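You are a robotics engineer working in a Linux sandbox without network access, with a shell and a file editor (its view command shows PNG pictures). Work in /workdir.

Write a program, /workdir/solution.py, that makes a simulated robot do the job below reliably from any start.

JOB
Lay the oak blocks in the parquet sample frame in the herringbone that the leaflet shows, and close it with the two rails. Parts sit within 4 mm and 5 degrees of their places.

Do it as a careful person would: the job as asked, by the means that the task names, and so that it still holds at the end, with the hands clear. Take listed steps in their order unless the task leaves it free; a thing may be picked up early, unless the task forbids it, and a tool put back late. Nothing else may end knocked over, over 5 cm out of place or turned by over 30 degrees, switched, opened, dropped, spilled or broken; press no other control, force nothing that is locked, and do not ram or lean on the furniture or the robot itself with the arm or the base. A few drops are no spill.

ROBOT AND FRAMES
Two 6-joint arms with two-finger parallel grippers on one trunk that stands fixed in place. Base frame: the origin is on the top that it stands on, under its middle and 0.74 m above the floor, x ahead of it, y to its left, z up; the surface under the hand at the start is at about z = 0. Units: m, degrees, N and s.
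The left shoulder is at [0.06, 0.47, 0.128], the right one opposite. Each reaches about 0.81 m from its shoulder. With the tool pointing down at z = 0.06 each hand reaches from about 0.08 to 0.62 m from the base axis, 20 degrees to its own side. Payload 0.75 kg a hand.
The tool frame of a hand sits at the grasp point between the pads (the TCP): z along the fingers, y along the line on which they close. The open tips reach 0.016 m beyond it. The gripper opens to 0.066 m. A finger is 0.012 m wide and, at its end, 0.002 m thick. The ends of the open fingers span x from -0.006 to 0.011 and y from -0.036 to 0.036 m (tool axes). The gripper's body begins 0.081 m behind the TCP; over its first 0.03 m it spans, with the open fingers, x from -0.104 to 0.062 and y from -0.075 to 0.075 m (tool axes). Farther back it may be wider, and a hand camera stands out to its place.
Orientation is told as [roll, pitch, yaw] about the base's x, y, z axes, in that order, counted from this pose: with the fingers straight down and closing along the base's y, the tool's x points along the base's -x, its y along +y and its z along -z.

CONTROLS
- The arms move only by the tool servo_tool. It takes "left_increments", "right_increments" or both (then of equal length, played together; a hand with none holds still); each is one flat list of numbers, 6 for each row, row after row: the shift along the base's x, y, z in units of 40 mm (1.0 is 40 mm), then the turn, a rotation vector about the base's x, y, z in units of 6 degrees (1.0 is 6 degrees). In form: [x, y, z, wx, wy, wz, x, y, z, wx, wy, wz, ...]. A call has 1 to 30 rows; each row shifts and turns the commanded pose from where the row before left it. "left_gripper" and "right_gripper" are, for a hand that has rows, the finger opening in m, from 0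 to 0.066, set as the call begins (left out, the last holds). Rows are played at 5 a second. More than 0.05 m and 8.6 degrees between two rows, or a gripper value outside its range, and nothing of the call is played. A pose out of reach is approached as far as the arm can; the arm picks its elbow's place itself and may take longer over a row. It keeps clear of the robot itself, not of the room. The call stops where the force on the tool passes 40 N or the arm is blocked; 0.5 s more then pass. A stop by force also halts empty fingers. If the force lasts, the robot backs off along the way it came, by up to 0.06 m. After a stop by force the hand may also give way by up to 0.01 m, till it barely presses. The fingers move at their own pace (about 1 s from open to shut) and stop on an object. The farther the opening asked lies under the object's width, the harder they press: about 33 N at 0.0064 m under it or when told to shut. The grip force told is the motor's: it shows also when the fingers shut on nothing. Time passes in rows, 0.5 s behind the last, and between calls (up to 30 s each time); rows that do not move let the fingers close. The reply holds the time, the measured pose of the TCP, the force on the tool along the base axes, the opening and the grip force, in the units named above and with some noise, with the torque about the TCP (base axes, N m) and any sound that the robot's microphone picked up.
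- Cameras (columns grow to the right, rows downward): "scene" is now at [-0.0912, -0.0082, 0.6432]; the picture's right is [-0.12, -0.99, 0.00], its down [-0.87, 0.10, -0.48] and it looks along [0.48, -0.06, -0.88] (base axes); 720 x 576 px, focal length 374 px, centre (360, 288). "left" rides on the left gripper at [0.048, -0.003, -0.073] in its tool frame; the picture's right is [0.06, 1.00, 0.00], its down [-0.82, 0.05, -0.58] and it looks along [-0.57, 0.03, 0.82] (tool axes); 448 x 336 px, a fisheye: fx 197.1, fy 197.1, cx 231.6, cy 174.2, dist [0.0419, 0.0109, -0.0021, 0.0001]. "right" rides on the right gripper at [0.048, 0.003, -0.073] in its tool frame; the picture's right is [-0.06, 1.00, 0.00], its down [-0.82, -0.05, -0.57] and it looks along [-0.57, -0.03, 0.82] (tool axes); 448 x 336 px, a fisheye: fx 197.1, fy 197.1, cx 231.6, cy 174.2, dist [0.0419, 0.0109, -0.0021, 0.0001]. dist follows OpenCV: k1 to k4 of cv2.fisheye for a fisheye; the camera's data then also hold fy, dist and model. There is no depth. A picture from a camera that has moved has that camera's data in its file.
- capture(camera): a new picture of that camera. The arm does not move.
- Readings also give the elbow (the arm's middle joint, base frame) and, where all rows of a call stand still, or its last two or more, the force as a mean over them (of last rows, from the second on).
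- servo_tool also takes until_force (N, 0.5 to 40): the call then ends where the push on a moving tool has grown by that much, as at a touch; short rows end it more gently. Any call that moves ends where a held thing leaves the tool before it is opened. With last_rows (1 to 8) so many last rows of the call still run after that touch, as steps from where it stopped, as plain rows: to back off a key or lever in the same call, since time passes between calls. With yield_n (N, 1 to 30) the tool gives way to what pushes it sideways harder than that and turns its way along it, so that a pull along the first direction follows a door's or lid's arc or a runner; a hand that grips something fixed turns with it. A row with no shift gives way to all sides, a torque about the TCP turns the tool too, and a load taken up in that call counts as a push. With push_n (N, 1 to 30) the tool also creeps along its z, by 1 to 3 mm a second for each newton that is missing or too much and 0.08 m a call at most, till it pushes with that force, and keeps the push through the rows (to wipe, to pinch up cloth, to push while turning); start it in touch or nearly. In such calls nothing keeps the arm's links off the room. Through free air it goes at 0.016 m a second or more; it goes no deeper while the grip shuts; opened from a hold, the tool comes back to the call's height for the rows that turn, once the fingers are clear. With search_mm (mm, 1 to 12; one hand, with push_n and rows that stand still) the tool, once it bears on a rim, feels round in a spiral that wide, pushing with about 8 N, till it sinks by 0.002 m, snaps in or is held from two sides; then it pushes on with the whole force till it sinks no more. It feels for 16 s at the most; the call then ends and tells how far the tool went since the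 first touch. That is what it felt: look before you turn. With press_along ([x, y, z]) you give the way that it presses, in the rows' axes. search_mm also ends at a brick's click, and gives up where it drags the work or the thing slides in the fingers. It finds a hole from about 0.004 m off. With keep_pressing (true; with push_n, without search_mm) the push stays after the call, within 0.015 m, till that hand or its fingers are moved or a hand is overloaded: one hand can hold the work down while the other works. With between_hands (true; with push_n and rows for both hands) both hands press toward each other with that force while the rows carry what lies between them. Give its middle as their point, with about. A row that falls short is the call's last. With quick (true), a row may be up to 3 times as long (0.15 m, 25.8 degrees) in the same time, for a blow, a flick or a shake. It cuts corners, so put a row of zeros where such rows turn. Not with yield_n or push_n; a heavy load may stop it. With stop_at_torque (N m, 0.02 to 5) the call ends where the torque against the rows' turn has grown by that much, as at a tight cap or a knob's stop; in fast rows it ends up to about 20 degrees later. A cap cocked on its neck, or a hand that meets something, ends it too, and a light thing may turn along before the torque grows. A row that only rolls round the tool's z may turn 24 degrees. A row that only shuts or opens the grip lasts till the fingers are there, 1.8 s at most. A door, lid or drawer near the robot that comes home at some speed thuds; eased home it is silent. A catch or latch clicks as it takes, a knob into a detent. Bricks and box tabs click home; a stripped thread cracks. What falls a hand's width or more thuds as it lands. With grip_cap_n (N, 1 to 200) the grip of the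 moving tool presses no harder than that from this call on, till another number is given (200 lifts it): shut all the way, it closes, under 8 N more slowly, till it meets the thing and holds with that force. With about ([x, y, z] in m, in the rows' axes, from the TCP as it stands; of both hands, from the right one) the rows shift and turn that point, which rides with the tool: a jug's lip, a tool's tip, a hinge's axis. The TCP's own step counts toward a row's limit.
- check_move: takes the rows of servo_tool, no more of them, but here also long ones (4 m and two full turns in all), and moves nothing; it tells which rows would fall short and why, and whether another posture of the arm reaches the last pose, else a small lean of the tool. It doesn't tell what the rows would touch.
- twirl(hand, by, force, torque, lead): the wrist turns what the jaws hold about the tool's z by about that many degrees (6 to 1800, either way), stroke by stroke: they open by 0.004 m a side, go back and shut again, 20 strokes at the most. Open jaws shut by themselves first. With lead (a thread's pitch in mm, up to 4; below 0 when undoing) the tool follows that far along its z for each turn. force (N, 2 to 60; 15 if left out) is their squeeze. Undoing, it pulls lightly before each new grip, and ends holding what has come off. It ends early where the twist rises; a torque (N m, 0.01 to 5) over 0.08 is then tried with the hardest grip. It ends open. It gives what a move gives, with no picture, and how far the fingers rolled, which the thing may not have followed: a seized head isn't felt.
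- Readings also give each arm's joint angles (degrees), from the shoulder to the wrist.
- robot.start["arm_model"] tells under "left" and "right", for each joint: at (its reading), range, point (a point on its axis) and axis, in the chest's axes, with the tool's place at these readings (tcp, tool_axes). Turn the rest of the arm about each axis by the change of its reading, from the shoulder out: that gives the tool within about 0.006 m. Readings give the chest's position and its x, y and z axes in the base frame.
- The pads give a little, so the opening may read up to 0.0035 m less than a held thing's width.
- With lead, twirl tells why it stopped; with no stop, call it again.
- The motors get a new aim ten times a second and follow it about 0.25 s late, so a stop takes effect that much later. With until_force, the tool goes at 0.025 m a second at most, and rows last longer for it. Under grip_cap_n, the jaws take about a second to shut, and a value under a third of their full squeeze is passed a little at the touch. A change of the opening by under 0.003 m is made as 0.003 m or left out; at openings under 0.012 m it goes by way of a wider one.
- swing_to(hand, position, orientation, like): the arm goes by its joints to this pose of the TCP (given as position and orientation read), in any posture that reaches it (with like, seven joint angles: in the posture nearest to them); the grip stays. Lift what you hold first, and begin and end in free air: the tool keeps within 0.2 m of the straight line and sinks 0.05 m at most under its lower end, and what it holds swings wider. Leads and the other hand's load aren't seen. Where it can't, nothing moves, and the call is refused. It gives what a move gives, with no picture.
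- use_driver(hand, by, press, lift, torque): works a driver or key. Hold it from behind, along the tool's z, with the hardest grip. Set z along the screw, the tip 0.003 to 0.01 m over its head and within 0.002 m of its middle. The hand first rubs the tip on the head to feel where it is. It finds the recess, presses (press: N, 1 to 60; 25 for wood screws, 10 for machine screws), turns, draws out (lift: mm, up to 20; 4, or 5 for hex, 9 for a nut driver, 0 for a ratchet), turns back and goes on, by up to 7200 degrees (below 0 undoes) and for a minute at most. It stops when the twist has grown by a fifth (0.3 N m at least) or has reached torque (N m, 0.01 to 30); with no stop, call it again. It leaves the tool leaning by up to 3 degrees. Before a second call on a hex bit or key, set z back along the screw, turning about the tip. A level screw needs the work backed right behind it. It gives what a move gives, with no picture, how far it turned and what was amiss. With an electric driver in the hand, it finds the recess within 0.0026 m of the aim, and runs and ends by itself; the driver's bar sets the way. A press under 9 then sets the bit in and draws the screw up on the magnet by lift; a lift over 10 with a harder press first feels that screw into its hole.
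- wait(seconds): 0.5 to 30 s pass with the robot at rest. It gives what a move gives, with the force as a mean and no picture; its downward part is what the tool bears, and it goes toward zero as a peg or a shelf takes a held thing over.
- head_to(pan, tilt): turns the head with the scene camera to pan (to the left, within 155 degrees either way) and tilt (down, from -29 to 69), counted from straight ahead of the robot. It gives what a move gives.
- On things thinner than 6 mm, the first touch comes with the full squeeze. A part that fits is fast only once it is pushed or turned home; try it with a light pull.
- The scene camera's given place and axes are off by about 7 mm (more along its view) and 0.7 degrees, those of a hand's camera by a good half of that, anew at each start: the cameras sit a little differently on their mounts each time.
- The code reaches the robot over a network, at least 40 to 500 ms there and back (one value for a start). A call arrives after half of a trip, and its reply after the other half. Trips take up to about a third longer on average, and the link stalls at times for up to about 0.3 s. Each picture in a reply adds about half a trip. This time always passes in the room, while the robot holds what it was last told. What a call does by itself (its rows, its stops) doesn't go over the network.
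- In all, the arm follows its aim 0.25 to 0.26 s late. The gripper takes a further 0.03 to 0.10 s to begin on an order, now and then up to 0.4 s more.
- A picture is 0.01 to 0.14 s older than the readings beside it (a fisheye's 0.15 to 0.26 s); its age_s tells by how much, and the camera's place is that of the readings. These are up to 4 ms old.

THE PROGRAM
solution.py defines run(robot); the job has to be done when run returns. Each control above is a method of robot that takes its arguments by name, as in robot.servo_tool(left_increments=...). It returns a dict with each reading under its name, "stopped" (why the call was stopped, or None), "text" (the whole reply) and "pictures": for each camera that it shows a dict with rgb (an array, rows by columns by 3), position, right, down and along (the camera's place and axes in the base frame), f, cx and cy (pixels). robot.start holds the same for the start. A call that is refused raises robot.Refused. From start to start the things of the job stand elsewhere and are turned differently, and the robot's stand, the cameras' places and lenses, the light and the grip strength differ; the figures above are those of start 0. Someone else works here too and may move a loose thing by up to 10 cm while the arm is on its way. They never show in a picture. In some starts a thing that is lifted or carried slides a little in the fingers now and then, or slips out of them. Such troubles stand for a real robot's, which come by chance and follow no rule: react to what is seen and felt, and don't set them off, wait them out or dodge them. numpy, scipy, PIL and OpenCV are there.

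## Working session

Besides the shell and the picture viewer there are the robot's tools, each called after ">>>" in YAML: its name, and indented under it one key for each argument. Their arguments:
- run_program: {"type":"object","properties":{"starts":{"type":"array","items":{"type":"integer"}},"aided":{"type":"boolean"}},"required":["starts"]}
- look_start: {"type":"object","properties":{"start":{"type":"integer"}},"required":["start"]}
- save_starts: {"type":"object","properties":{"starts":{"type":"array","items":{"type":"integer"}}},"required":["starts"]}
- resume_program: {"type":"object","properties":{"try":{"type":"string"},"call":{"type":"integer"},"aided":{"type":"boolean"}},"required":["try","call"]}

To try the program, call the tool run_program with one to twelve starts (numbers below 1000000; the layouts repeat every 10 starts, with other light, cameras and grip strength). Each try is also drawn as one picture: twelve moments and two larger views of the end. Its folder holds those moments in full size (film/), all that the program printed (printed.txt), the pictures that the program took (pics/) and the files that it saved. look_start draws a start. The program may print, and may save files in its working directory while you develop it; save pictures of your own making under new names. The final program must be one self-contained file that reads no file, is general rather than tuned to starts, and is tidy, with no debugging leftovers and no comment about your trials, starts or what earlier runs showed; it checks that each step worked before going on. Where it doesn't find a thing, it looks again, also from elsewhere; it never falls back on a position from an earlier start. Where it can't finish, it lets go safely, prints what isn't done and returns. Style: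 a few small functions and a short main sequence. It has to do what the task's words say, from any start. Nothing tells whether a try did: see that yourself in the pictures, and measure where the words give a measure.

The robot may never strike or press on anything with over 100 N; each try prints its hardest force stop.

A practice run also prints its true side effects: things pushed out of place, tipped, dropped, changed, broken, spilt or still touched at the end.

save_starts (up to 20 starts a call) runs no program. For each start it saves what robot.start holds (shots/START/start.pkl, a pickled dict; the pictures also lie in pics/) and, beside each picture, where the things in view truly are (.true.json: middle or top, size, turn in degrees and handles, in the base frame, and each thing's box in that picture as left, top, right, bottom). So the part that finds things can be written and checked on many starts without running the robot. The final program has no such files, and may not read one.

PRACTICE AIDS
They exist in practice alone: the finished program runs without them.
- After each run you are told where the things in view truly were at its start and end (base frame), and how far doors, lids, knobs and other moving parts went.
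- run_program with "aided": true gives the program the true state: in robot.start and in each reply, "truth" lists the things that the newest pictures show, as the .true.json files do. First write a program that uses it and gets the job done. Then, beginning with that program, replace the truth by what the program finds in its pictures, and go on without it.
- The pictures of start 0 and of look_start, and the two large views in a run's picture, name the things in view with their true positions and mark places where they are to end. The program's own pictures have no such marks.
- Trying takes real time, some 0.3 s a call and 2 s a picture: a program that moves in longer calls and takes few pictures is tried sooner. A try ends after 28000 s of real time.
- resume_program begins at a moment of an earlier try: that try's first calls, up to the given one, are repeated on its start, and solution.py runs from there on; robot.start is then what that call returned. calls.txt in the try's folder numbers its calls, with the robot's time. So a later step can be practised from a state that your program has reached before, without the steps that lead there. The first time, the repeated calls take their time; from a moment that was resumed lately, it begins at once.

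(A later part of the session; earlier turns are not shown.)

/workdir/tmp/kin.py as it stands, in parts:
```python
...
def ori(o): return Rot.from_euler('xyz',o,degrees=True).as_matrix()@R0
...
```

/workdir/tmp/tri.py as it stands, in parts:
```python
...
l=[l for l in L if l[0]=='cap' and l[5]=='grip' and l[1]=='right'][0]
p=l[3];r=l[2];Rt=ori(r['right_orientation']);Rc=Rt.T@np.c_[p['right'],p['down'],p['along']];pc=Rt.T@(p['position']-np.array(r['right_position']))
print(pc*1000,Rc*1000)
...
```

```bash
mkdir -p /workdir/src; cd /workdir; cat > src/a_geom.py <<'E'
"""Lay the herringbone parquet sample: twelve oak blocks in the leaflet's order, then the two rails.

All poses are 4x4 matrices in metres. The head camera finds the parts, the hand cameras measure
them and the hand itself by fitting box models to picture edges, and every part is set down beside
its place and pushed home into the corner that the walls and its neighbours form.
"""
from dataclasses import dataclass

import cv2
import numpy as np
from scipy.spatial.transform import Rotation

MM, DEG = 0.001, np.pi / 180


# ---------------------------------------------------------------- poses and boxes

def pose(xyz=(0, 0, 0), turn=(0, 0, 0)):
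    """The pose with this position and rotation vector."""
    T = np.eye(4)
    T[:3, :3], T[:3, 3] = Rotation.from_rotvec(turn).as_matrix(), xyz
    return T


def flat(x=0.0, y=0.0, z=0.0, yaw=0.0):
    return pose((x, y, z), (0, 0, yaw))


def inv(T):
    return np.linalg.inv(T)


def apply(T, points):
    return np.asarray(points) @ T[:3, :3].T + T[:3, 3]


def gap(A, B):
    """Shift and rotation vector, in the base's axes, that lead from pose A to pose B."""
    return np.r_[B[:3, 3] - A[:3, 3], Rotation.from_matrix(B[:3, :3] @ A[:3, :3].T).as_rotvec()]


def nudge(step, pivot):
    """The motion that shifts by step[:3] and turns by step[3:] about the pivot."""
    return pose(pivot + step[:3], step[3:]) @ pose(-pivot)


def yaw_of(T):
    return np.arctan2(T[1, 0], T[0, 0])


def norm(v):
    return np.linalg.norm(v, axis=-1)


@dataclass(eq=False)
class Box:
    wood: str
    size: np.ndarray
    T: np.ndarray

    @property
    def centre(self):
        return self.T[:3, 3]

    def at(self, T):
        return Box(self.wood, self.size, T)

    def corners(self):
        return apply(self.T, CUBE * self.size / 2)


CUBE = np.array([(x, y, z) for x in (-1, 1) for y in (-1, 1) for z in (-1, 1)], float)
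CUBE_EDGES = [(a, b) for a in range(8) for b in range(a) if a ^ b in (1, 2, 4)]


def cast(origin, rays, boxes):
    """For each ray: the distance to the first box, that box's index or -1, and how far up the face looks."""
    depth, index, up = np.full(len(rays), np.inf), np.full(len(rays), -1), np.ones(len(rays))
    for k, box in enumerate(boxes):
        R = box.T[:3, :3]
        o, d = (origin - box.centre) @ R, rays @ R + 1e-12
        reach = box.size / 2 / np.abs(d)
        enter, leave = -o / d - reach, -o / d + reach
        near = enter.max(1)
        hit = (near < leave.min(1)) & (near > 0) & (near < depth)
        axis = enter[hit].argmax(1)
        depth[hit], index[hit] = near[hit], k
        up[hit] = -np.sign(d[hit, axis]) * R[2, axis]
    return depth, index, up
E
cat > src/c_vision.py <<'E'
# ---------------------------------------------------------------- cameras and edge fitting

COLOUR = {"light": (165, 139, 100), "dark": (80, 61, 46), "rail": (115, 77, 47),
          "board": (149, 126, 90), "table": (72, 88, 74)}
SIDE_SHADE = np.array([0.58, 0.53, 0.46])
CONTRAST = np.array([[1 / 3, 1 / 3, 1 / 3], [2.5, -2.5, 0], [0, 1, -1]], np.float32).T


class View:
    """A picture with its camera's pose T and a mask of the pixels that show the room."""

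    def __init__(self, picture):
        self.rgb = picture["rgb"].astype(np.float32)
        self.tone = self.rgb @ CONTRAST
        axes = np.column_stack([picture[k] for k in ("right", "down", "along")])
        self.T = pose(picture["position"], Rotation.from_matrix(axes).as_rotvec())
        self.f = np.array([picture["f"], picture.get("fy", picture["f"])])
        self.c = np.array([picture["cx"], picture["cy"]]) - 0.5
        self.angle = np.linspace(0, 1.5, 1500)
        if "dist" in picture:
            self.radius = self.angle * np.polyval(np.r_[picture["dist"][::-1], 1], self.angle ** 2)
        else:
            self.radius = np.tan(self.angle)
        self.clear = np.zeros(self.rgb.shape[:2], np.uint8)
        self.clear[2:-2, 2:-2] = 1
        if "dist" in picture:
            v, u = np.indices(self.clear.shape)
            self.clear[np.hypot(u - self.c[0], v - self.c[1]) > 1.12 * self.f[0]] = 0

    @property
    def eye(self):
        return self.T[:3, 3]

    def project(self, points):
        p = (np.asarray(points) - self.eye) @ self.T[:3, :3]
        r = norm(p[..., :2]) + 1e-12
        scale = np.interp(np.arctan2(r, p[..., 2]), self.angle, self.radius) / r
        return p[..., :2] * scale[..., None] * self.f + self.c

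    def rays(self, pixels):
        p = (pixels - self.c) / self.f
        r = norm(p) + 1e-12
        angle = np.interp(r, self.radius, self.angle)
        return np.c_[p * (np.sin(angle) / r)[:, None], np.cos(angle)] @ self.T[:3, :3].T

    def shows(self, pixels):
        return sample(self.clear, pixels, cv2.INTER_NEAREST) > 0


def sample(image, pixels, how=cv2.INTER_LINEAR):
    grid = np.asarray(pixels, np.float32)
    if grid.ndim == 2:
        return cv2.remap(image, grid[None], None, how)[0]
    return cv2.remap(image, grid, None, how)


def look_of(view, pixels, boxes):
    """What the model shows at these pixels: distance, box index and tone."""
    depth, index, up = cast(view.eye, view.rays(pixels), boxes)
    base = np.array([COLOUR[b.wood] for b in boxes] + [COLOUR["table"]])[index]
    shade = SIDE_SHADE + (1 - SIDE_SHADE) * np.clip(up, 0, 1)[:, None]
    return depth, index, (base * shade) @ CONTRAST


def edge_points(view, group, others, spacing):
    """Visible points on the group's edges, each with its normal in the picture and its step in tone."""
    points, tangents, owner = [], [], []
    for k, box in enumerate(group):
        corners = box.corners()
        for a, b in CUBE_EDGES:
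            edge = corners[b] - corners[a]
            n = int(norm(edge) * view.f[0] / norm(view.eye - (corners[a] + edge / 2)) / spacing)
            n = min(max(n, 2), 60)
            points.append(corners[a] + np.outer((np.arange(n) + 0.5) / n, edge))
            tangents += [edge / norm(edge)] * n
            owner += [k] * n
    points, tangents, owner = np.vstack(points), np.array(tangents), np.array(owner)
    pixels = view.project(points)
    along = view.project(points + 0.1 * MM * tangents) - pixels
    normals = along[:, ::-1] * (1, -1) / (norm(along)[:, None] + 1e-12)
    boxes, distance = list(group) + list(others), norm(points - view.eye)
    seen = cast(view.eye, (points - view.eye) / distance[:, None], boxes)[0] > distance - 0.3 * MM
    keep = seen & view.shows(pixels)
    points, pixels, normals, owner = points[keep], pixels[keep], normals[keep], owner[keep]
    if not len(points):
        return points, normals, np.zeros((0, 3)), owner
    (_, front, ahead), (_, back, behind) = (look_of(view, pixels + s * 1.2 * normals, boxes) for s in (1, -1))
    keep = ((front == owner) | (back == owner)) & (norm(ahead - behind) > 22)
    return points[keep], normals[keep], (ahead - behind)[keep], owner[keep]


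def edge_evidence(view, pixels, normals, steps, reach):
    """The best few offsets along each normal where the picture has such a step, and how well each matches."""
    offsets = np.arange(-reach - 3, reach + 3.1, 0.5)
    line = pixels[:, None] + offsets[:, None] * normals[:, None]
    side = normals[:, None, ::-1] * (1, -1)
    profile = sum(sample(view.tone, line + s * side) for s in (-1, 0, 1)) / 3
    t = np.arange(-5, 6)
    kernel = t * np.exp(-t ** 2 / 6)
    change = cv2.filter2D(profile, -1, (kernel / kernel[6:].sum() * 1.3)[None])
    size = norm(steps)[:, None]
    rise = np.einsum("nsc,nc->ns", change, steps) / size
    match = np.clip(rise / np.minimum(size, 70) * 1.5, 0, 1) ** 2 * (rise / (norm(change) + 3)) ** 2
    blocked = cv2.dilate(np.uint8(~view.shows(line)), np.ones((1, 7), np.uint8)) > 0
    before, after = np.roll(rise, 1, 1), np.roll(rise, -1, 1)
    match[(rise <= before) | (rise < after) | blocked | (np.abs(offsets) > reach)] = 0
    exact = offsets + 0.25 * (after - before) / np.maximum(2 * rise - before - after, 1e-6)
    best = np.argsort(-match, 1)[:, :4]
    return np.take_along_axis(exact, best, 1), np.take_along_axis(match, best, 1)


def pixel_rates(view, points, normals, pivot):
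    """How far each point moves along its normal, in pixels, for a shift or a turn about the pivot."""
    here = view.project(points)
    g = np.stack([((view.project(points + 1e-5 * e) - here) * normals).sum(1) / 1e-5 for e in np.eye(3)], 1)
    return np.c_[g, np.cross(points - pivot, g)]


def search(rates, offsets, match, rng):
    """Coarse random search, in units of the prior's spread, for the motion that lays most points on edges."""
    mean, spread = np.zeros(rates.shape[1]), np.eye(rates.shape[1])
    pick = rng.permutation(len(rates))[:250]
    rates, offsets, match = rates[pick], offsets[pick], match[pick]
    span = int(np.abs(offsets[match > 0]).max(initial=0)) + 12
    miss = np.arange(-span, span + 1)[None, :, None] - offsets[:, None]
    for width in (3.0, 2.5, 2.0, 1.5, 1.2):
        table = (match[:, None] * np.exp(-(miss / width) ** 2 / 2)).max(2)
        tries = mean + rng.standard_normal((2000, len(mean))) @ spread.T
        cells = np.clip(np.rint(tries @ rates.T).astype(int) + span, 0, 2 * span)
        score = table[np.arange(len(rates)), cells].mean(1) - 0.002 * (tries ** 2).sum(1)
        elite = tries[np.argsort(-score)[:30]]
        mean = elite[:8].mean(0)
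        spread = np.linalg.cholesky((elite - mean).T @ (elite - mean) / 30 + 1e-5 * np.eye(len(mean)))
    return mean


@dataclass
class Fit:
    motion: np.ndarray
    support: float
    points: int
    information: np.ndarray


def fit_edges(view, group, others, pivot, spread, reach, own_motion=False):
    """The rigid motion that lays the group's edges on the picture's.

    The columns of spread are the likely shifts and turns about the pivot; reach is the search width in
    pixels. With own_motion the whole model is moved, which is the inverse of the camera's error.
    """
    rng, z, home = np.random.default_rng(0), np.zeros(spread.shape[1]), view.T
    result = Fit(np.eye(4), 0.0, 0, np.zeros((6, 6)))
    stages = [reach] * (2 if reach > 20 else 1 if reach > 6 else 0) + [6, 4]
    for width in stages:
        motion = nudge(spread @ z, pivot)
        if own_motion:
            view.T, moved = inv(motion) @ home, group
        else:
            moved = [b.at(motion @ b.T) for b in group]
        points, normals, steps, _ = edge_points(view, moved, others, 8 if width > 6 else 4)
        if len(points) < 8:
            break
        offsets, match = edge_evidence(view, view.project(points), normals, steps, width)
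        full = pixel_rates(view, points, normals, pivot if own_motion else pivot + (spread @ z)[:3])
        rates = full @ spread
        offsets = offsets + (rates @ z)[:, None]
        if width > 6:
            z = search(rates, offsets, match, rng)
        for sigma in (2.0, 1.5, 1.0, 0.7, 0.7, 0.7) if width > 4 else (1.0, 0.7, 0.6, 0.6, 0.6):
            near = match * np.exp(-((offsets - (rates @ z)[:, None]) / sigma) ** 2 / 2)
            total = near.sum(1) + 1e-9
            weight = total / (total + 0.15) / (4 * sigma ** 2)
            aim = (near * offsets).sum(1) / total
            z = np.linalg.solve(rates.T * weight @ rates + np.eye(len(z)), rates.T * weight @ aim)
        on_edge = (match > 0.15) & (np.abs(offsets - (rates @ z)[:, None]) < 1.0)
        result = Fit(nudge(spread @ z, pivot), on_edge.any(1).mean(), len(points), full.T * weight @ full)
    view.T = home
    return result


def spread_of(shift, turn):
    return np.diag(np.r_[np.broadcast_to(shift, 3), np.broadcast_to(turn, 3)])
E
cat > tmp/dev.py <<'E'
import sys,glob,pickle
def load(pattern='/workdir/src/*.py'):
    src='\n\n'.join(open(f).read() for f in sorted(glob.glob(pattern)))
    open('/tmp/_sol.py','w').write(src)
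    sys.path.insert(0,'/tmp');import importlib,_sol;return importlib.reload(_sol)
S=load();globals().update({k:v for k,v in vars(S).items() if not k.startswith('__')})
np.set_printoptions(linewidth=200,suppress=True,precision=2)
def truth_boxes(T):
    o=[]
    for t in T:
        if 'leaf' in t['name']: continue
        w='light' if 'light' in t['name'] else 'dark' if 'dark' in t['name'] else 'rail'
        o.append(Box(w,np.array(t['size']),flat(*t['centre'],t['yaw']*DEG)))
    return o
def draw(view,boxes,sc=2,others=()):
    im=cv2.resize(view.rgb[:,:,::-1].clip(0,255).astype(np.uint8),None,fx=sc,fy=sc,interpolation=cv2.INTER_CUBIC)
    m=cv2.resize(view.clear,None,fx=sc,fy=sc,interpolation=cv2.INTER_NEAREST)
    im[(m==0)&(cv2.dilate(m,np.ones((3,3)))>0)]=(255,128,0)
    pts,n,st,_=edge_points(view,boxes,others,4)
    if len(pts):
        px=view.project(pts);off,ma=edge_evidence(view,px,n,st,4);ok=((ma>0.15)&(np.abs(off)<1)).any(1)
        for p,o in zip(px,ok):
            cv2.circle(im,tuple(np.rint(((p+.5)*sc-.5)*8).astype(int)),8,(0,255,0) if o else (0,0,255),-1,cv2.LINE_AA,3)
    return im
def montage(ims,cols,f='/workdir/tmp/a.png'):
    h=max(i.shape[0] for i in ims);w=max(i.shape[1] for i in ims)
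    ims=[np.pad(i,((0,h-i.shape[0]),(0,w-i.shape[1]),(0,0))) for i in ims]
    while len(ims)%cols: ims.append(np.zeros_like(ims[0]))
    cv2.imwrite(f,np.vstack([np.hstack(ims[i:i+cols]) for i in range(0,len(ims),cols)]))
E
cat > tmp/an2.py <<'E'
import sys; sys.path.insert(0,'tmp')
from dev import *
import time
L=pickle.load(open('runs/004_start4/log.pkl','rb'))
sc=[l for l in L if l[0]=='scene']
B=truth_boxes(sc[0][2])
for l in sc:
    v=View(l[1]);t=time.time()
    f=fit_edges(v,B,[],v.eye.copy(),spread_of(7*MM,0.7*DEG),12,True)
    print(gap(v.T,inv(f.motion)@v.T)/np.r_[[MM]*3,[DEG]*3],f.support,f.points,time.time()-t)
    v.T=inv(f.motion)@v.T
    if l is sc[0]:
        cv2.imwrite('tmp/a.png',draw(v,B,3)[500:1200,250:1900])
        for name,px,z in[('far-left top outer',(560,480),.029),('far right top outer',(869,478),.029),('inner top',(578,493),.029),('board near left',(535,676),.009),('board near right',(903,674),.009),('left wall near end',(538,655),.029),('peg',(861,519),.02),('peg',(873,616),.02),('peg',(872,648),.02),('peg',(580,651),.02)]:
            r=v.rays(np.array([px])/2.)[0];print(name,(v.eye+r*(z-v.eye[2])/r[2])*1000)
E
python3 tmp/an2.py
```

```text
[ 0.97  7.23 -4.3  -0.09 -0.35 -0.3 ] 0.9731903485254692 746 0.10088920593261719
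far-left top outer [425.74 179.11  29.  ]
far right top outer [ 427.58 -161.37   29.  ]
inner top [407.44 157.48  29.  ]
board near left [200.47 181.11   9.  ]
board near right [ 201.29 -171.38    9.  ]
left wall near end [212.93 175.64  29.  ]
peg [ 378.06 -148.62   20.  ]
peg [ 258.78 -147.4    20.  ]
peg [ 223.63 -142.26   20.  ]
peg [221.42 138.38  20.  ]
[-2.31  7.   -4.65  0.07 -0.42 -0.29] 0.9791955617198336 721 0.09945082664489746
[ 3.76  6.9  -4.39 -0.27 -0.25 -0.34] 0.9676511954992968 711 0.09137535095214844
```

View /workdir/tmp/a.png

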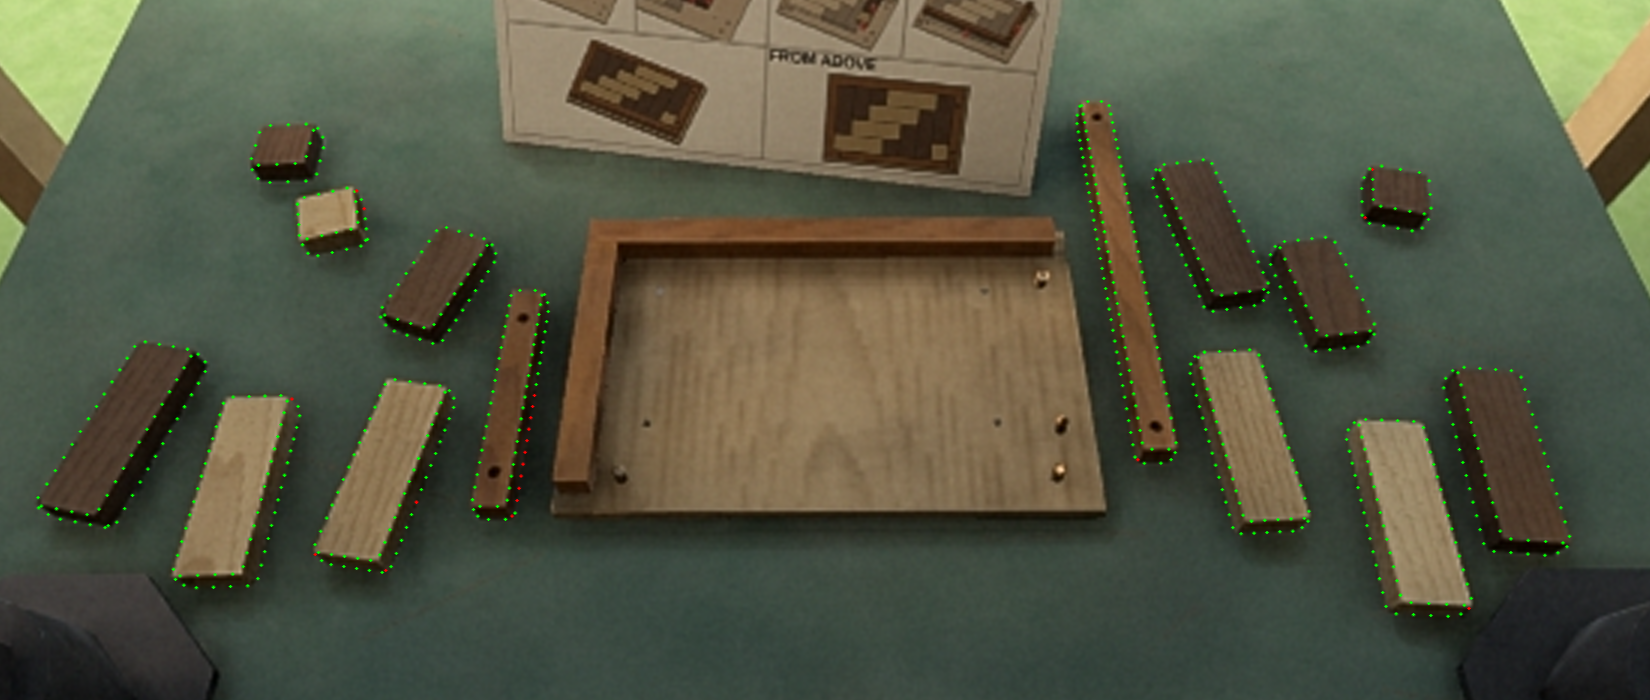

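```bash
cd /workdir; cat >> src/c_vision.py <<'E'


FINGER = MM * np.array([(11.5, -1, 16.5), (-1, -1, 16.5), (11.5, 2, 16.5), (-1, 2, 16.5), (18, 11, -15),
                        (25, 20, -42), (-13, -1, -25), (-27, -1, -60)])
KNUCKLE = MM * np.array([(22, 5, -39), (26, 20, -42), (31.5, 22, -50), (31.5, 26, -58), (29, 30, -68),
                         (15, 30, -75), (-27, 5, -60), (-27, 30, -75), (0, 3, -75)])


def mask_fingers(view, tool, opening):
    """Take the two fingers out of the view's clear area."""
    for side in (1, -1):
        for piece in (FINGER, KNUCKLE):
            points = (piece + (0, opening / 2, 0)) * (1, side, 1)
            points = np.vstack([points, ((points[:, None] + points) / 2).reshape(-1, 3)])
            hull = cv2.convexHull(np.int32(np.rint(view.project(apply(tool, points)))))
            cv2.fillConvexPoly(view.clear, hull, 0)
            cv2.polylines(view.clear, [hull], True, 0, 3)
E
cat > tmp/an3.py <<'E'
import sys; sys.path.insert(0,'tmp')
from dev import *
from kin import ori
import time
from scipy.optimize import least_squares
names='bx1 bx0 by1 by0 tb wf wl hw fy0 lx0'.split()
dims=np.array([26,-204,26,-328,8,22,22,20,-318,-192.])
def frame_boxes(F,d):
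    bx1,bx0,by1,by0,tb,wf,wl,hw,fy0,lx0=d*MM
    def bx(w,x0,x1,y0,y1,z0,z1): return Box(w,np.array([x1-x0,y1-y0,z1-z0]),F@flat((x0+x1)/2,(y0+y1)/2,(z0+z1)/2))
    return [bx('board',bx0,bx1,by0,by1,0,tb),bx('rail',0,wf,fy0,wl,tb,tb+hw),bx('rail',lx0,0,0,wl,tb,tb+hw)]
def tool_of(r,n):
    T=np.eye(4);T[:3,:3]=ori(r[n+'_orientation']);T[:3,3]=r[n+'_position'];return T
if __name__=='__main__':
  for run,F in(('004_start4',flat(.406,.157)),('004_start1',flat(.4,.157))):
    L=pickle.load(open(f'runs/{run}/log.pkl','rb'))
    sc=[l for l in L if l[0]=='scene'];B=truth_boxes(sc[0][2])
    v=View(sc[0][1]);f=fit_edges(v,B,[],v.eye.copy(),spread_of(7*MM,0.7*DEG),12,True);v.T=inv(f.motion)@v.T
    f=fit_edges(v,frame_boxes(F,dims),B,F[:3,3].copy(),spread_of((.02,.02,0),(0,0,2*DEG))[:,[0,1,5]],24);F=f.motion@F;print(F[:3,3],yaw_of(F)/DEG,f.support)
    views=[v];ims=[];meta=[None]
    for l in L:
        if l[0]!='cap':continue
        v=View(l[3]);n=l[1];tool=tool_of(l[2],n);mask_fingers(v,tool,l[2][n+'_grip_width']);T0=v.T.copy();t=time.time()
        f=fit_edges(v,frame_boxes(F,dims)+B,[],v.eye.copy(),spread_of(7*MM,3*DEG),36,True);v.T=inv(f.motion)@v.T
        if l[5] not in('step','yaw','grip'):print(n,tool[:3,3],l[2][n+'_orientation'],gap(tool,inv(f.motion)@tool)/np.r_[[MM]*3,[DEG]*3],'%.2f'%f.support,f.points,'%.2f'%(time.time()-t))
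        views.append(v);meta.append((n,l[2],T0,l[5]))
        if l[5]=='' and run=='004_start4': ims.append(draw(v,frame_boxes(F,dims)+B,1))
    if ims: montage(ims[:12],4)
    pickle.dump((views,meta,F,B),open(f'tmp/{run}.pkl','wb'))
E
python3 tmp/an3.py
```

```text
[0.41 0.16 0.  ] 0.07039792513418659 0.8945686900958466
right [ 0.3  -0.3   0.15] [-0.8, 0.1, -0.2] [ 2.97 -2.16 -4.21 -2.1   0.98 -0.14] 0.88 598 0.20
right [ 0.3  -0.07  0.15] [-0.9, -0.4, 0.0] [ 7.02 -4.47 -6.17 -2.42  0.56 -0.3 ] 0.83 422 0.19
right [ 0.3  -0.06  0.09] [-0.6, -0.6, -0.2] [ 6.3  -5.05 -5.76 -2.4   0.43 -0.07] 0.81 277 0.18
right [ 0.33 -0.06  0.1 ] [-0.3, 0.0, 45.0] [ 4.54 -4.12 -6.87 -2.12  0.05 -0.03] 0.88 379 0.19
right [ 0.33 -0.06  0.1 ] [0.5, -0.1, 89.8] [ 4.44 -6.36 -7.5  -1.48  0.82  0.36] 0.89 496 0.20
right [ 0.25 -0.    0.07] [0.5, 0.4, 90.1] [ 4.44 -8.6  -7.79 -1.42  0.17  0.22] 0.83 395 0.18
right [ 0.36 -0.1   0.06] [1.0, 0.9, 89.7] [ 3.69 -2.61 -7.92 -1.48  1.03  0.26] 0.69 405 0.20
right [ 0.33 -0.06  0.1 ] [-0.8, -0.4, 0.1] [ 7.05 -4.9  -5.93 -2.29  0.9  -0.32] 0.81 304 0.14
right [ 0.33 -0.06  0.1 ] [-0.7, -1.7, -80.0] [  5.99 -10.41  -6.34  -2.3    0.6   -0.49] 0.86 444 0.19
right [ 0.3  -0.1   0.09] [8.2, 0.2, -0.2] [ 5.47 -2.89 -6.35 -2.55  0.91 -0.04] 0.82 321 0.15
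right [ 0.3 -0.1  0.1] [-1.0, 14.2, 0.1] [ 5.19 -3.7  -5.7  -2.51  0.75 -0.01] 0.77 436 0.18
right [ 0.36 -0.28  0.09] [-0.8, 0.8, 0.1] [ 3.03 -2.23 -4.46 -2.14  0.87 -0.06] 0.80 520 0.20
right [ 0.4  -0.42  0.1 ] [-0.4, 0.7, 0.2] [ 0.1  -0.45 -3.02 -0.98  1.51 -0.17] 0.81 273 0.13
right [ 0.25 -0.42  0.1 ] [-0.1, -0.5, -0.1] [ 2.35 -1.16 -3.11 -1.13  1.8  -0.01] 0.88 437 0.17
right [ 0.2 -0.3  0.1] [-0.9, -0.2, -0.1] [ 4.89 -4.83 -3.67 -1.9   0.88 -0.07] 0.86 599 0.21
left [0.3  0.3  0.15] [0.3, 0.3, 0.0] [ 7.83 -4.6  -3.88  2.54 -1.34 -2.47] 0.82 572 0.19
left [0.3  0.06 0.15] [0.5, -0.1, -0.1] [ 6.99 -8.14 -2.44  1.65 -1.83 -2.11] 0.80 467 0.19
left [0.3  0.06 0.09] [0.1, -0.3, -0.2] [ 9.92 -9.41 -4.28  2.26 -1.06 -1.83] 0.75 331 0.15
left [0.33 0.06 0.1 ] [0.9, -0.8, 44.7] [11.69 -2.91 -6.07  2.39 -1.18 -1.87] 0.90 345 0.17
left [0.33 0.06 0.1 ] [0.2, -1.7, 89.5] [ 8.09  1.7  -4.52  2.21 -1.23 -1.91] 0.79 484 0.19
left [0.25 0.   0.07] [0.2, -1.9, 89.8] [ 6.88 -0.47 -4.77  1.9  -1.62 -2.25] 0.86 387 0.17
left [0.36 0.1  0.06] [1.1, -2.2, 90.3] [ 7.64  2.27 -5.04  2.38 -1.29 -2.1 ] 0.73 436 0.19
left [0.33 0.06 0.09] [1.2, 0.2, 0.4] [ 9.07 -9.3  -4.63  2.38 -1.11 -1.82] 0.75 313 0.14
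left [0.33 0.06 0.09] [-0.7, 0.7, -79.9] [-1.32 -6.71 -5.31  0.6  -1.85 -2.54] 0.88 483 0.19
left [0.3  0.1  0.09] [11.3, 0.3, -0.3] [ 7.84 -7.36 -3.49  1.71 -1.19 -2.46] 0.77 440 0.19
left [0.3  0.1  0.09] [1.1, 14.7, 0.4] [ 7.74 -6.06 -7.18  1.98 -1.3  -2.2 ] 0.81 409 0.17
left [0.36 0.28 0.1 ] [0.6, 0.9, 0.4] [ 4.29 -5.54 -4.03  2.88 -2.83 -2.68] 0.67 472 0.18
left [0.4  0.42 0.1 ] [0.0, 0.5, 0.2] [ 5.41 -3.59 -2.61  2.31 -0.37 -3.  ] 0.87 295 0.13
left [0.25 0.42 0.1 ] [-0.1, -0.2, 0.0] [ 5.92 -2.49 -2.14  2.33 -0.77 -2.78] 0.85 490 0.18
left [0.2 0.3 0.1] [0.6, 0.1, -0.1] [ 8.26 -3.64 -2.16  1.38 -1.62 -2.84] 0.91 570 0.20
[0.41 0.16 0.  ] 0.00443876715374992 0.89937106918239
right [ 0.3  -0.3   0.15] [-0.6, 0.2, 0.0] [-2.11  2.62 -1.28  0.22  0.3   0.96] 0.92 578 0.17
right [ 0.3  -0.06  0.15] [-0.8, -0.2, 0.1] [-0.3   0.53 -1.31  0.04  0.7   0.99] 0.87 500 0.17
right [ 0.3  -0.06  0.09] [-0.3, -0.5, 0.0] [ 0.32  1.57 -1.14 -0.12  1.07  0.73] 0.85 286 0.13
right [ 0.33 -0.06  0.1 ] [-0.3, 0.2, 44.7] [-2.59 -2.56 -2.18  0.65 -0.08  1.18] 0.84 337 0.16
right [ 0.33 -0.06  0.1 ] [0.5, 0.1, 89.8] [ 1.01 -6.41 -2.55  1.55  1.09  1.48] 0.91 481 0.18
right [ 0.25 -0.    0.07] [0.5, 0.6, 90.3] [ 0.65 -8.06 -0.01  1.53  1.51  1.34] 0.89 411 0.18
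right [ 0.36 -0.1   0.06] [1.1, 0.9, 89.9] [ 0.9  -1.79 -3.97  1.5   0.92  1.27] 0.76 494 0.19
right [ 0.33 -0.06  0.1 ] [-1.1, -0.1, 0.0] [-0.    0.97 -1.36 -0.06  0.97  0.79] 0.86 302 0.14
right [ 0.33 -0.06  0.1 ] [-1.0, -1.7, -79.6] [ 3.82 -0.62 -1.96  0.01  1.37  0.95] 0.91 487 0.17
right [ 0.3  -0.1   0.09] [8.1, 0.0, 0.0] [ 0.09  3.98 -0.21 -0.59  0.94  0.34] 0.83 321 0.14
right [ 0.3 -0.1  0.1] [-0.8, 14.6, 0.0] [-0.51  2.55  0.13  0.26  0.93  0.83] 0.84 409 0.20
right [ 0.36 -0.28  0.09] [-0.9, 0.8, -0.1] [-1.87  2.01 -1.76  0.23  0.07  1.01] 0.77 493 0.18
right [ 0.4  -0.42  0.1 ] [-0.2, 0.6, -0.1] [-2.28  1.92 -2.01  0.1  -0.5   0.9 ] 0.87 369 0.14
right [ 0.25 -0.42  0.1 ] [-0.1, -0.4, -0.1] [-2.18  2.38 -1.51  0.25 -0.08  0.9 ] 0.94 533 0.17
right [ 0.2 -0.3  0.1] [-0.8, 0.0, -0.1] [-2.68  2.5  -0.19  0.34  0.76  0.85] 0.92 596 0.17
left [0.29 0.3  0.15] [0.3, 0.4, -0.1] [ 2.84  0.81 -5.84  1.81 -2.23 -1.83] 0.83 641 0.19
left [0.3  0.06 0.15] [0.4, 0.0, -0.2] [ 3.42 -2.75 -5.38  0.35 -1.47 -1.49] 0.83 492 0.17
left [0.3  0.06 0.09] [0.1, -0.2, -0.1] [ 2.6  -4.96 -5.04  0.56 -1.   -1.7 ] 0.74 302 0.14
left [0.33 0.06 0.1 ] [0.5, -0.6, 44.7] [ 2.29 -3.68 -9.2   1.23 -1.16 -1.16] 0.88 318 0.15
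left [0.33 0.06 0.1 ] [0.3, -1.5, 89.7] [-2.22 -6.54 -7.96  0.71 -1.86 -1.53] 0.88 469 0.17
left [0.25 0.   0.07] [0.2, -2.0, 89.8] [ -2.75 -10.19  -7.12   0.17  -1.32  -1.75] 0.87 395 0.17
left [0.36 0.1  0.06] [1.1, -2.4, 90.3] [-2.27 -5.6  -8.16  0.98 -2.06 -1.72] 0.77 432 0.18
left [0.33 0.06 0.09] [1.1, 0.2, 0.3] [ 3.91 -3.25 -7.13  0.99 -1.25 -1.34] 0.85 285 0.13
left [0.33 0.06 0.09] [-0.9, 0.8, -79.9] [ 5.71 -5.24 -7.85 -0.11 -2.36 -2.07] 0.86 496 0.18
left [0.3  0.1  0.09] [11.0, 0.4, -0.2] [ 2.9  -1.65 -4.69  0.35 -1.18 -1.91] 0.86 467 0.17
left [0.3  0.1  0.09] [0.9, 15.0, 0.4] [ 3.09 -0.05 -8.94  0.62 -1.11 -1.48] 0.83 435 0.17
left [0.36 0.28 0.1 ] [0.4, 0.8, 0.4] [ 1.83  1.75 -6.53  1.5  -2.47 -2.39] 0.68 546 0.19
left [0.4  0.42 0.1 ] [0.0, 0.8, 0.2] [ 1.66  4.38 -3.88  1.96 -1.43 -2.27] 0.73 335 0.14
left [0.25 0.42 0.1 ] [-0.2, -0.2, 0.2] [ 2.26  5.38 -3.48  1.61 -1.64 -2.11] 0.89 552 0.19
left [0.2 0.3 0.1] [0.4, 0.1, 0.2] [ 3.17  1.09 -4.41  0.32 -2.12 -2.31] 0.91 546 0.18
```

View /workdir/tmp/a.png

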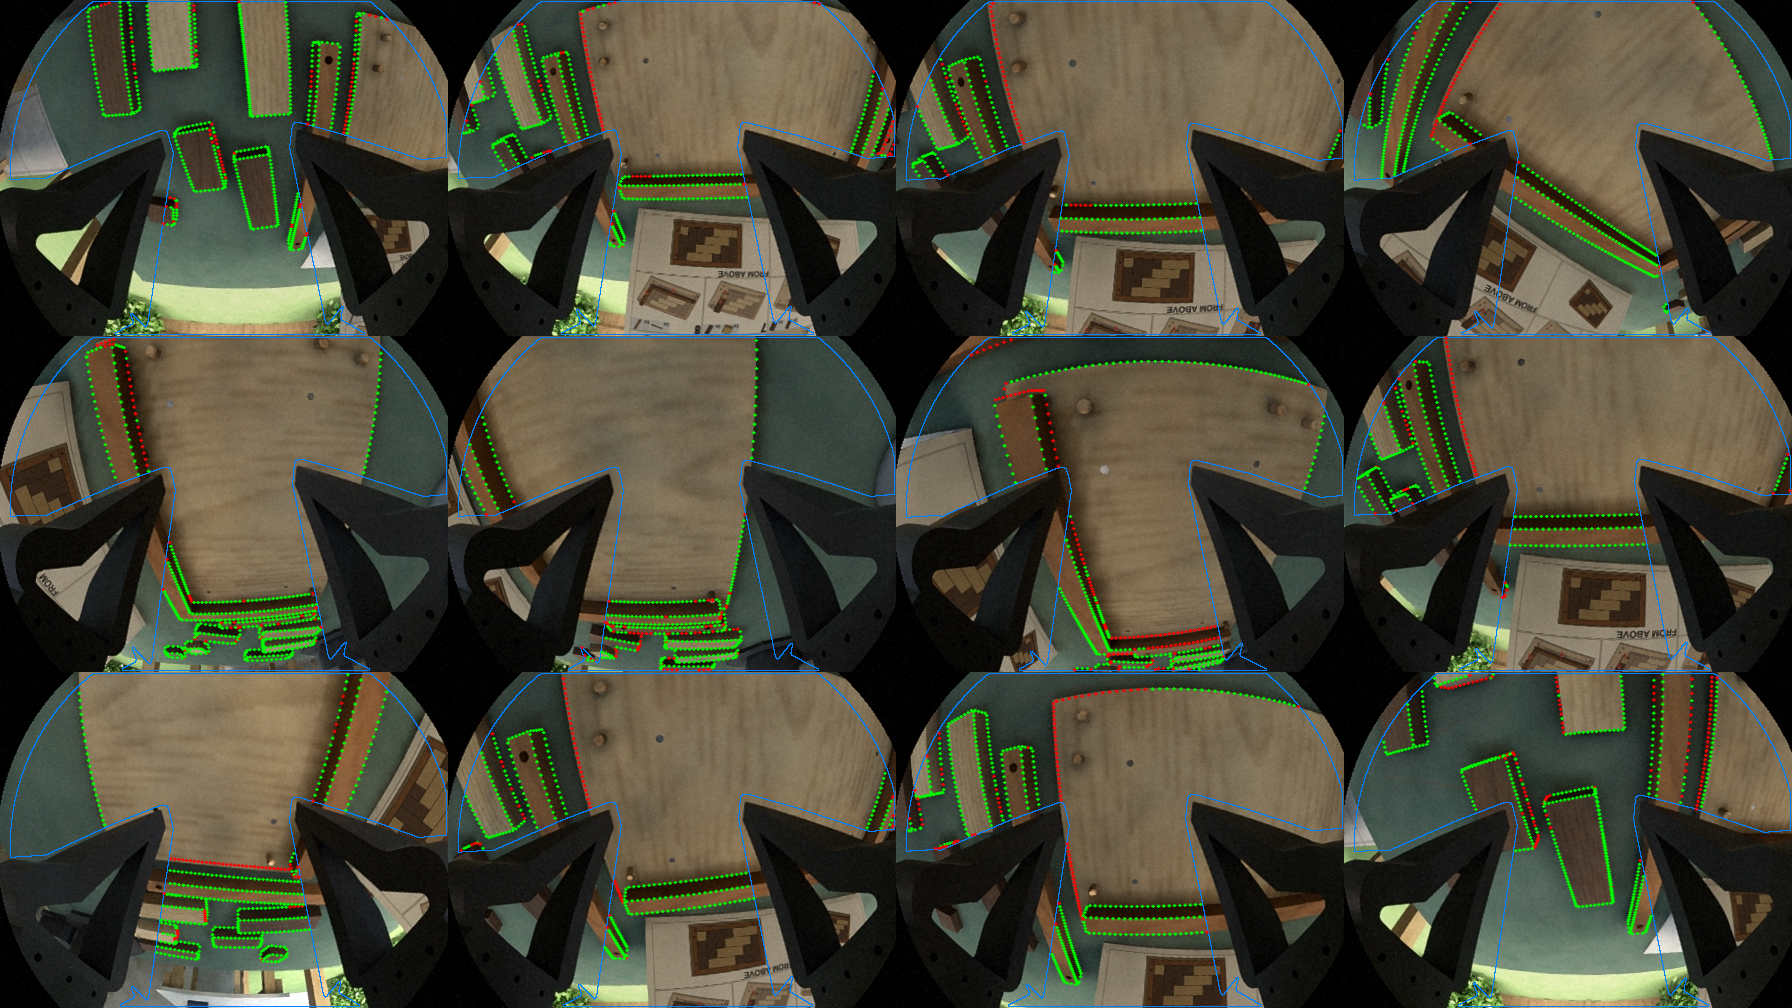

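```bash
cd /workdir; cat > tmp/an4.py <<'E'
import sys; sys.path.insert(0,'tmp')
from dev import *
from an3 import frame_boxes,dims,names,tool_of
import scipy.sparse as sp, scipy.sparse.linalg as spl
for run in('004_start4','004_start1'):
    views,meta,F,B=pickle.load(open(f'tmp/{run}.pkl','rb'));d=dims.copy();B0=[b.T.copy() for b in B]
    nv=len(views);nb=len(B);N=6*nv+3*nb+3+len(d)+4+1;intr=np.zeros(4);o_b=6*nv;o_f=o_b+3*nb;o_d=o_f+3;o_i=o_d+len(d)
    for it in range(7):
        H=np.zeros((N,N));g=np.zeros(N);res=[]
        FB=frame_boxes(F,d);dFB=[frame_boxes(F,d+0.1*e) for e in np.eye(len(d))]
        for k,v in enumerate(views):
            boxes=FB+B
            P,n,st,ow=edge_points(v,boxes,[],4);px=v.project(P);off,ma=edge_evidence(v,px,n,st,5)
            sg=[2.5,2,1.5,1,.8,.7,.7][it];near=ma*np.exp(-(off/sg)**2/2);tot=near.sum(1)+1e-9;w=tot/(tot+.15);aim=(near*off).sum(1)/tot
            J=np.zeros((len(P),N));r=pixel_rates(v,P,n,v.eye);J[:,6*k:6*k+6]=-r;G=r[:,:3]
            for j,b in enumerate(boxes):
                m=ow==j
                if not m.any():continue
                if j>=3: J[m,o_b+3*(j-3):o_b+3*(j-3)+3]=np.c_[G[m,:2],np.cross(P[m]-b.centre,G[m])[:,2]]
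                else:
                    J[m,o_f:o_f+3]=np.c_[G[m,:2],np.cross(P[m]-F[:3,3],G[m])[:,2]]
                    u=apply(inv(b.T),P[m])/b.size
                    for e in range(len(d)): J[m,o_d+e]=((apply(dFB[e][j].T,u*dFB[e][j].size)-P[m])*G[m]).sum(1)/0.1
            if k:
                q=px-v.c;J[:,o_i:o_i+2]=n;J[:,o_i+2]=(q*n).sum(1)/200;J[:,o_i+3]=(q*n).sum(1)*(q**2).sum(1)/200**3
            H+=J.T*w@J;g+=J.T*w@aim;res.append(aim[w>.5])
        for j,b in enumerate(B):
            e=gap(b.T,B0[j])[[0,1,5]];W=np.array([1/.3e-3,1/.3e-3,1/(.3*DEG)])**2*0.3;i=np.arange(3)+o_b+3*j;H[i,i]+=W;g[i]+=W*e
        i=np.arange(o_i,N);H[i,i]+=1e9 if len(sys.argv)<2 or it<6 else 1e-3
        x=np.linalg.solve(H+1e-3*np.eye(N),g)
        if it==6 and len(sys.argv)>1: print('intr',x[o_i:])
        for k,v in enumerate(views): v.T=nudge(x[6*k:6*k+6],v.eye.copy())@v.T
        for j,b in enumerate(B): s=x[o_b+3*j:][:3];b.T=nudge(np.r_[s[:2],0,0,0,s[2]],b.centre.copy())@b.T
        s=x[o_f:o_f+3];F=nudge(np.r_[s[:2],0,0,0,s[2]],F[:3,3].copy())@F;d=d+x[o_d:o_i]
    print(run,np.concatenate(res).std(),dict(zip(names,d.round(2).tolist())),F[:2,3]*1000,yaw_of(F)/DEG)
    if len(sys.argv)<2: pickle.dump((views,meta,F,B),open(f'tmp/{run}b.pkl','wb'))
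E
python3 tmp/an4.py; python3 tmp/an4.py i
```

```text
004_start4 0.2516700191758586 {'bx1': 25.49, 'bx0': -203.06, 'by1': 26.39, 'by0': -328.52, 'tb': 11.9, 'wf': 22.01, 'wl': 22.19, 'hw': 19.53, 'fy0': -316.73, 'lx0': -191.1} [404.63 157.46] 0.008452850491045893
004_start1 0.25146780455267115 {'bx1': 25.73, 'bx0': -202.83, 'by1': 26.38, 'by0': -328.78, 'tb': 11.94, 'wf': 22.23, 'wl': 22.2, 'hw': 19.35, 'fy0': -317.0, 'lx0': -190.9} [404.53 157.66] -0.03675106498400323
intr [-0.24  0.55  0.71 -0.33  0.  ]
004_start4 0.2516700191758586 {'bx1': 25.41, 'bx0': -203.27, 'by1': 26.42, 'by0': -328.58, 'tb': 11.9, 'wf': 22.01, 'wl': 22.19, 'hw': 19.56, 'fy0': -316.83, 'lx0': -191.36} [404.83 157.46] 0.004802135308713098
intr [-0.43  0.86  0.79 -0.38  0.  ]
004_start1 0.25146780455267115 {'bx1': 25.63, 'bx0': -203.1, 'by1': 26.41, 'by0': -328.8, 'tb': 11.95, 'wf': 22.23, 'wl': 22.2, 'hw': 19.39, 'fy0': -317.09, 'lx0': -191.22} [404.81 157.66] -0.03904826259000639
```

```bash
cd /workdir; cat > tmp/an5.py <<'E'
import sys; sys.path.insert(0,'tmp')
from dev import *
views,meta,F,B=pickle.load(open(f'tmp/004_start4b.pkl','rb'))
v1,m1,F1,B1=pickle.load(open(f'tmp/004_start1b.pkl','rb'))
# holes
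for VV,BB in((views,B),(v1,B1)):
  for b in BB:
    if b.wood!='rail':continue
    for s in(1,-1):
        c=apply(b.T,[s*(b.size[0]/2-.02),0,.01]);cand=[v for v in VV[1:] if v.shows(v.project(c)[None])[0]]
        cand.sort(key=lambda v:norm(v.eye-c))
        out=[]
        for v in cand[:3]:
            x,y=np.meshgrid(np.arange(0,40,.2),np.arange(-9,9,.2));P=apply(b.T,np.stack([s*(b.size[0]/2-x*MM),y*MM,0*x+.01],-1))
            im=sample(v.rgb,v.project(P))[...,0];th=(np.median(im)+im[:,15:].min())/2;m=(im<th)&(x>4)
            out.append((x[m].mean().round(1),y[m].mean().round(1),(2*np.sqrt(m.sum()*.04/np.pi)).round(1),int(norm(v.eye-c)*1000)))
        print(b.size[0],s,np.array(out).tolist())
ims=[]
for name,(px,py) in dict(a=(-24.5,-306),b=(-144.5,-306),c=(-180,-298.5),d=(-180,-18.5)).items():
  for VV,FF in((views,F),(v1,F1)):
    c=apply(FF,np.array([px,py,20])*MM);cand=[v for v in VV[1:] if v.shows(v.project(c)[None])[0]];cand.sort(key=lambda v:norm(v.eye-c))
    for v in (cand[0],cand[2],cand[len(cand)//2]):
        u=v.project(c);x,y=np.meshgrid(np.arange(-25,25,.2),np.arange(-25,25,.2));im=sample(v.rgb,np.stack([x+u[0],y+u[1]],-1),cv2.INTER_CUBIC)
        im=(im*1.3).clip(0,255).astype(np.uint8)[...,::-1].copy()
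        for z,r in((12,4),(26,2.5)):
            for a in np.arange(0,6.28,.5):
                p=(v.project(apply(FF,np.array([px+r*np.cos(a),py+r*np.sin(a),z])*MM))-u+25)*5;cv2.circle(im,tuple(np.rint(p).astype(int)),1,(0,255,0),-1)
        ims.append(im)
montage(ims,6)
E
python3 tmp/an5.py
```

```text
0.168 1 [[23.9, 0.2, 8.2, 157.0], [23.8, -0.3, 7.9, 198.0], [23.9, -0.1, 8.1, 227.0]]
0.168 -1 [[22.9, -0.6, 8.2, 200.0], [24.0, -0.1, 8.3, 204.0], [24.1, 0.2, 8.1, 215.0]]
0.316 1 [[16.2, 0.1, 8.2, 273.0], [15.9, -0.1, 7.7, 304.0], [16.3, 0.0, 7.5, 324.0]]
0.316 -1 [[17.1, 0.3, 8.6, 174.0], [16.8, 0.2, 8.5, 194.0], [16.9, 0.2, 8.4, 194.0]]
0.168 1 [[23.8, 0.3, 8.5, 152.0], [23.8, -0.2, 8.4, 198.0], [23.8, -0.2, 8.3, 201.0]]
0.168 -1 [[23.9, 0.3, 8.6, 171.0], [12.4, -0.8, 16.5, 212.0], [24.0, -0.1, 7.9, 265.0]]
0.316 1 [[16.6, 0.0, 8.4, 246.0], [16.7, 0.3, 7.7, 267.0], [16.1, 0.3, 7.3, 357.0]]
0.316 -1 [[16.7, 0.3, 8.6, 174.0], [16.7, 0.3, 8.2, 227.0], [17.0, 0.5, 8.3, 271.0]]
```

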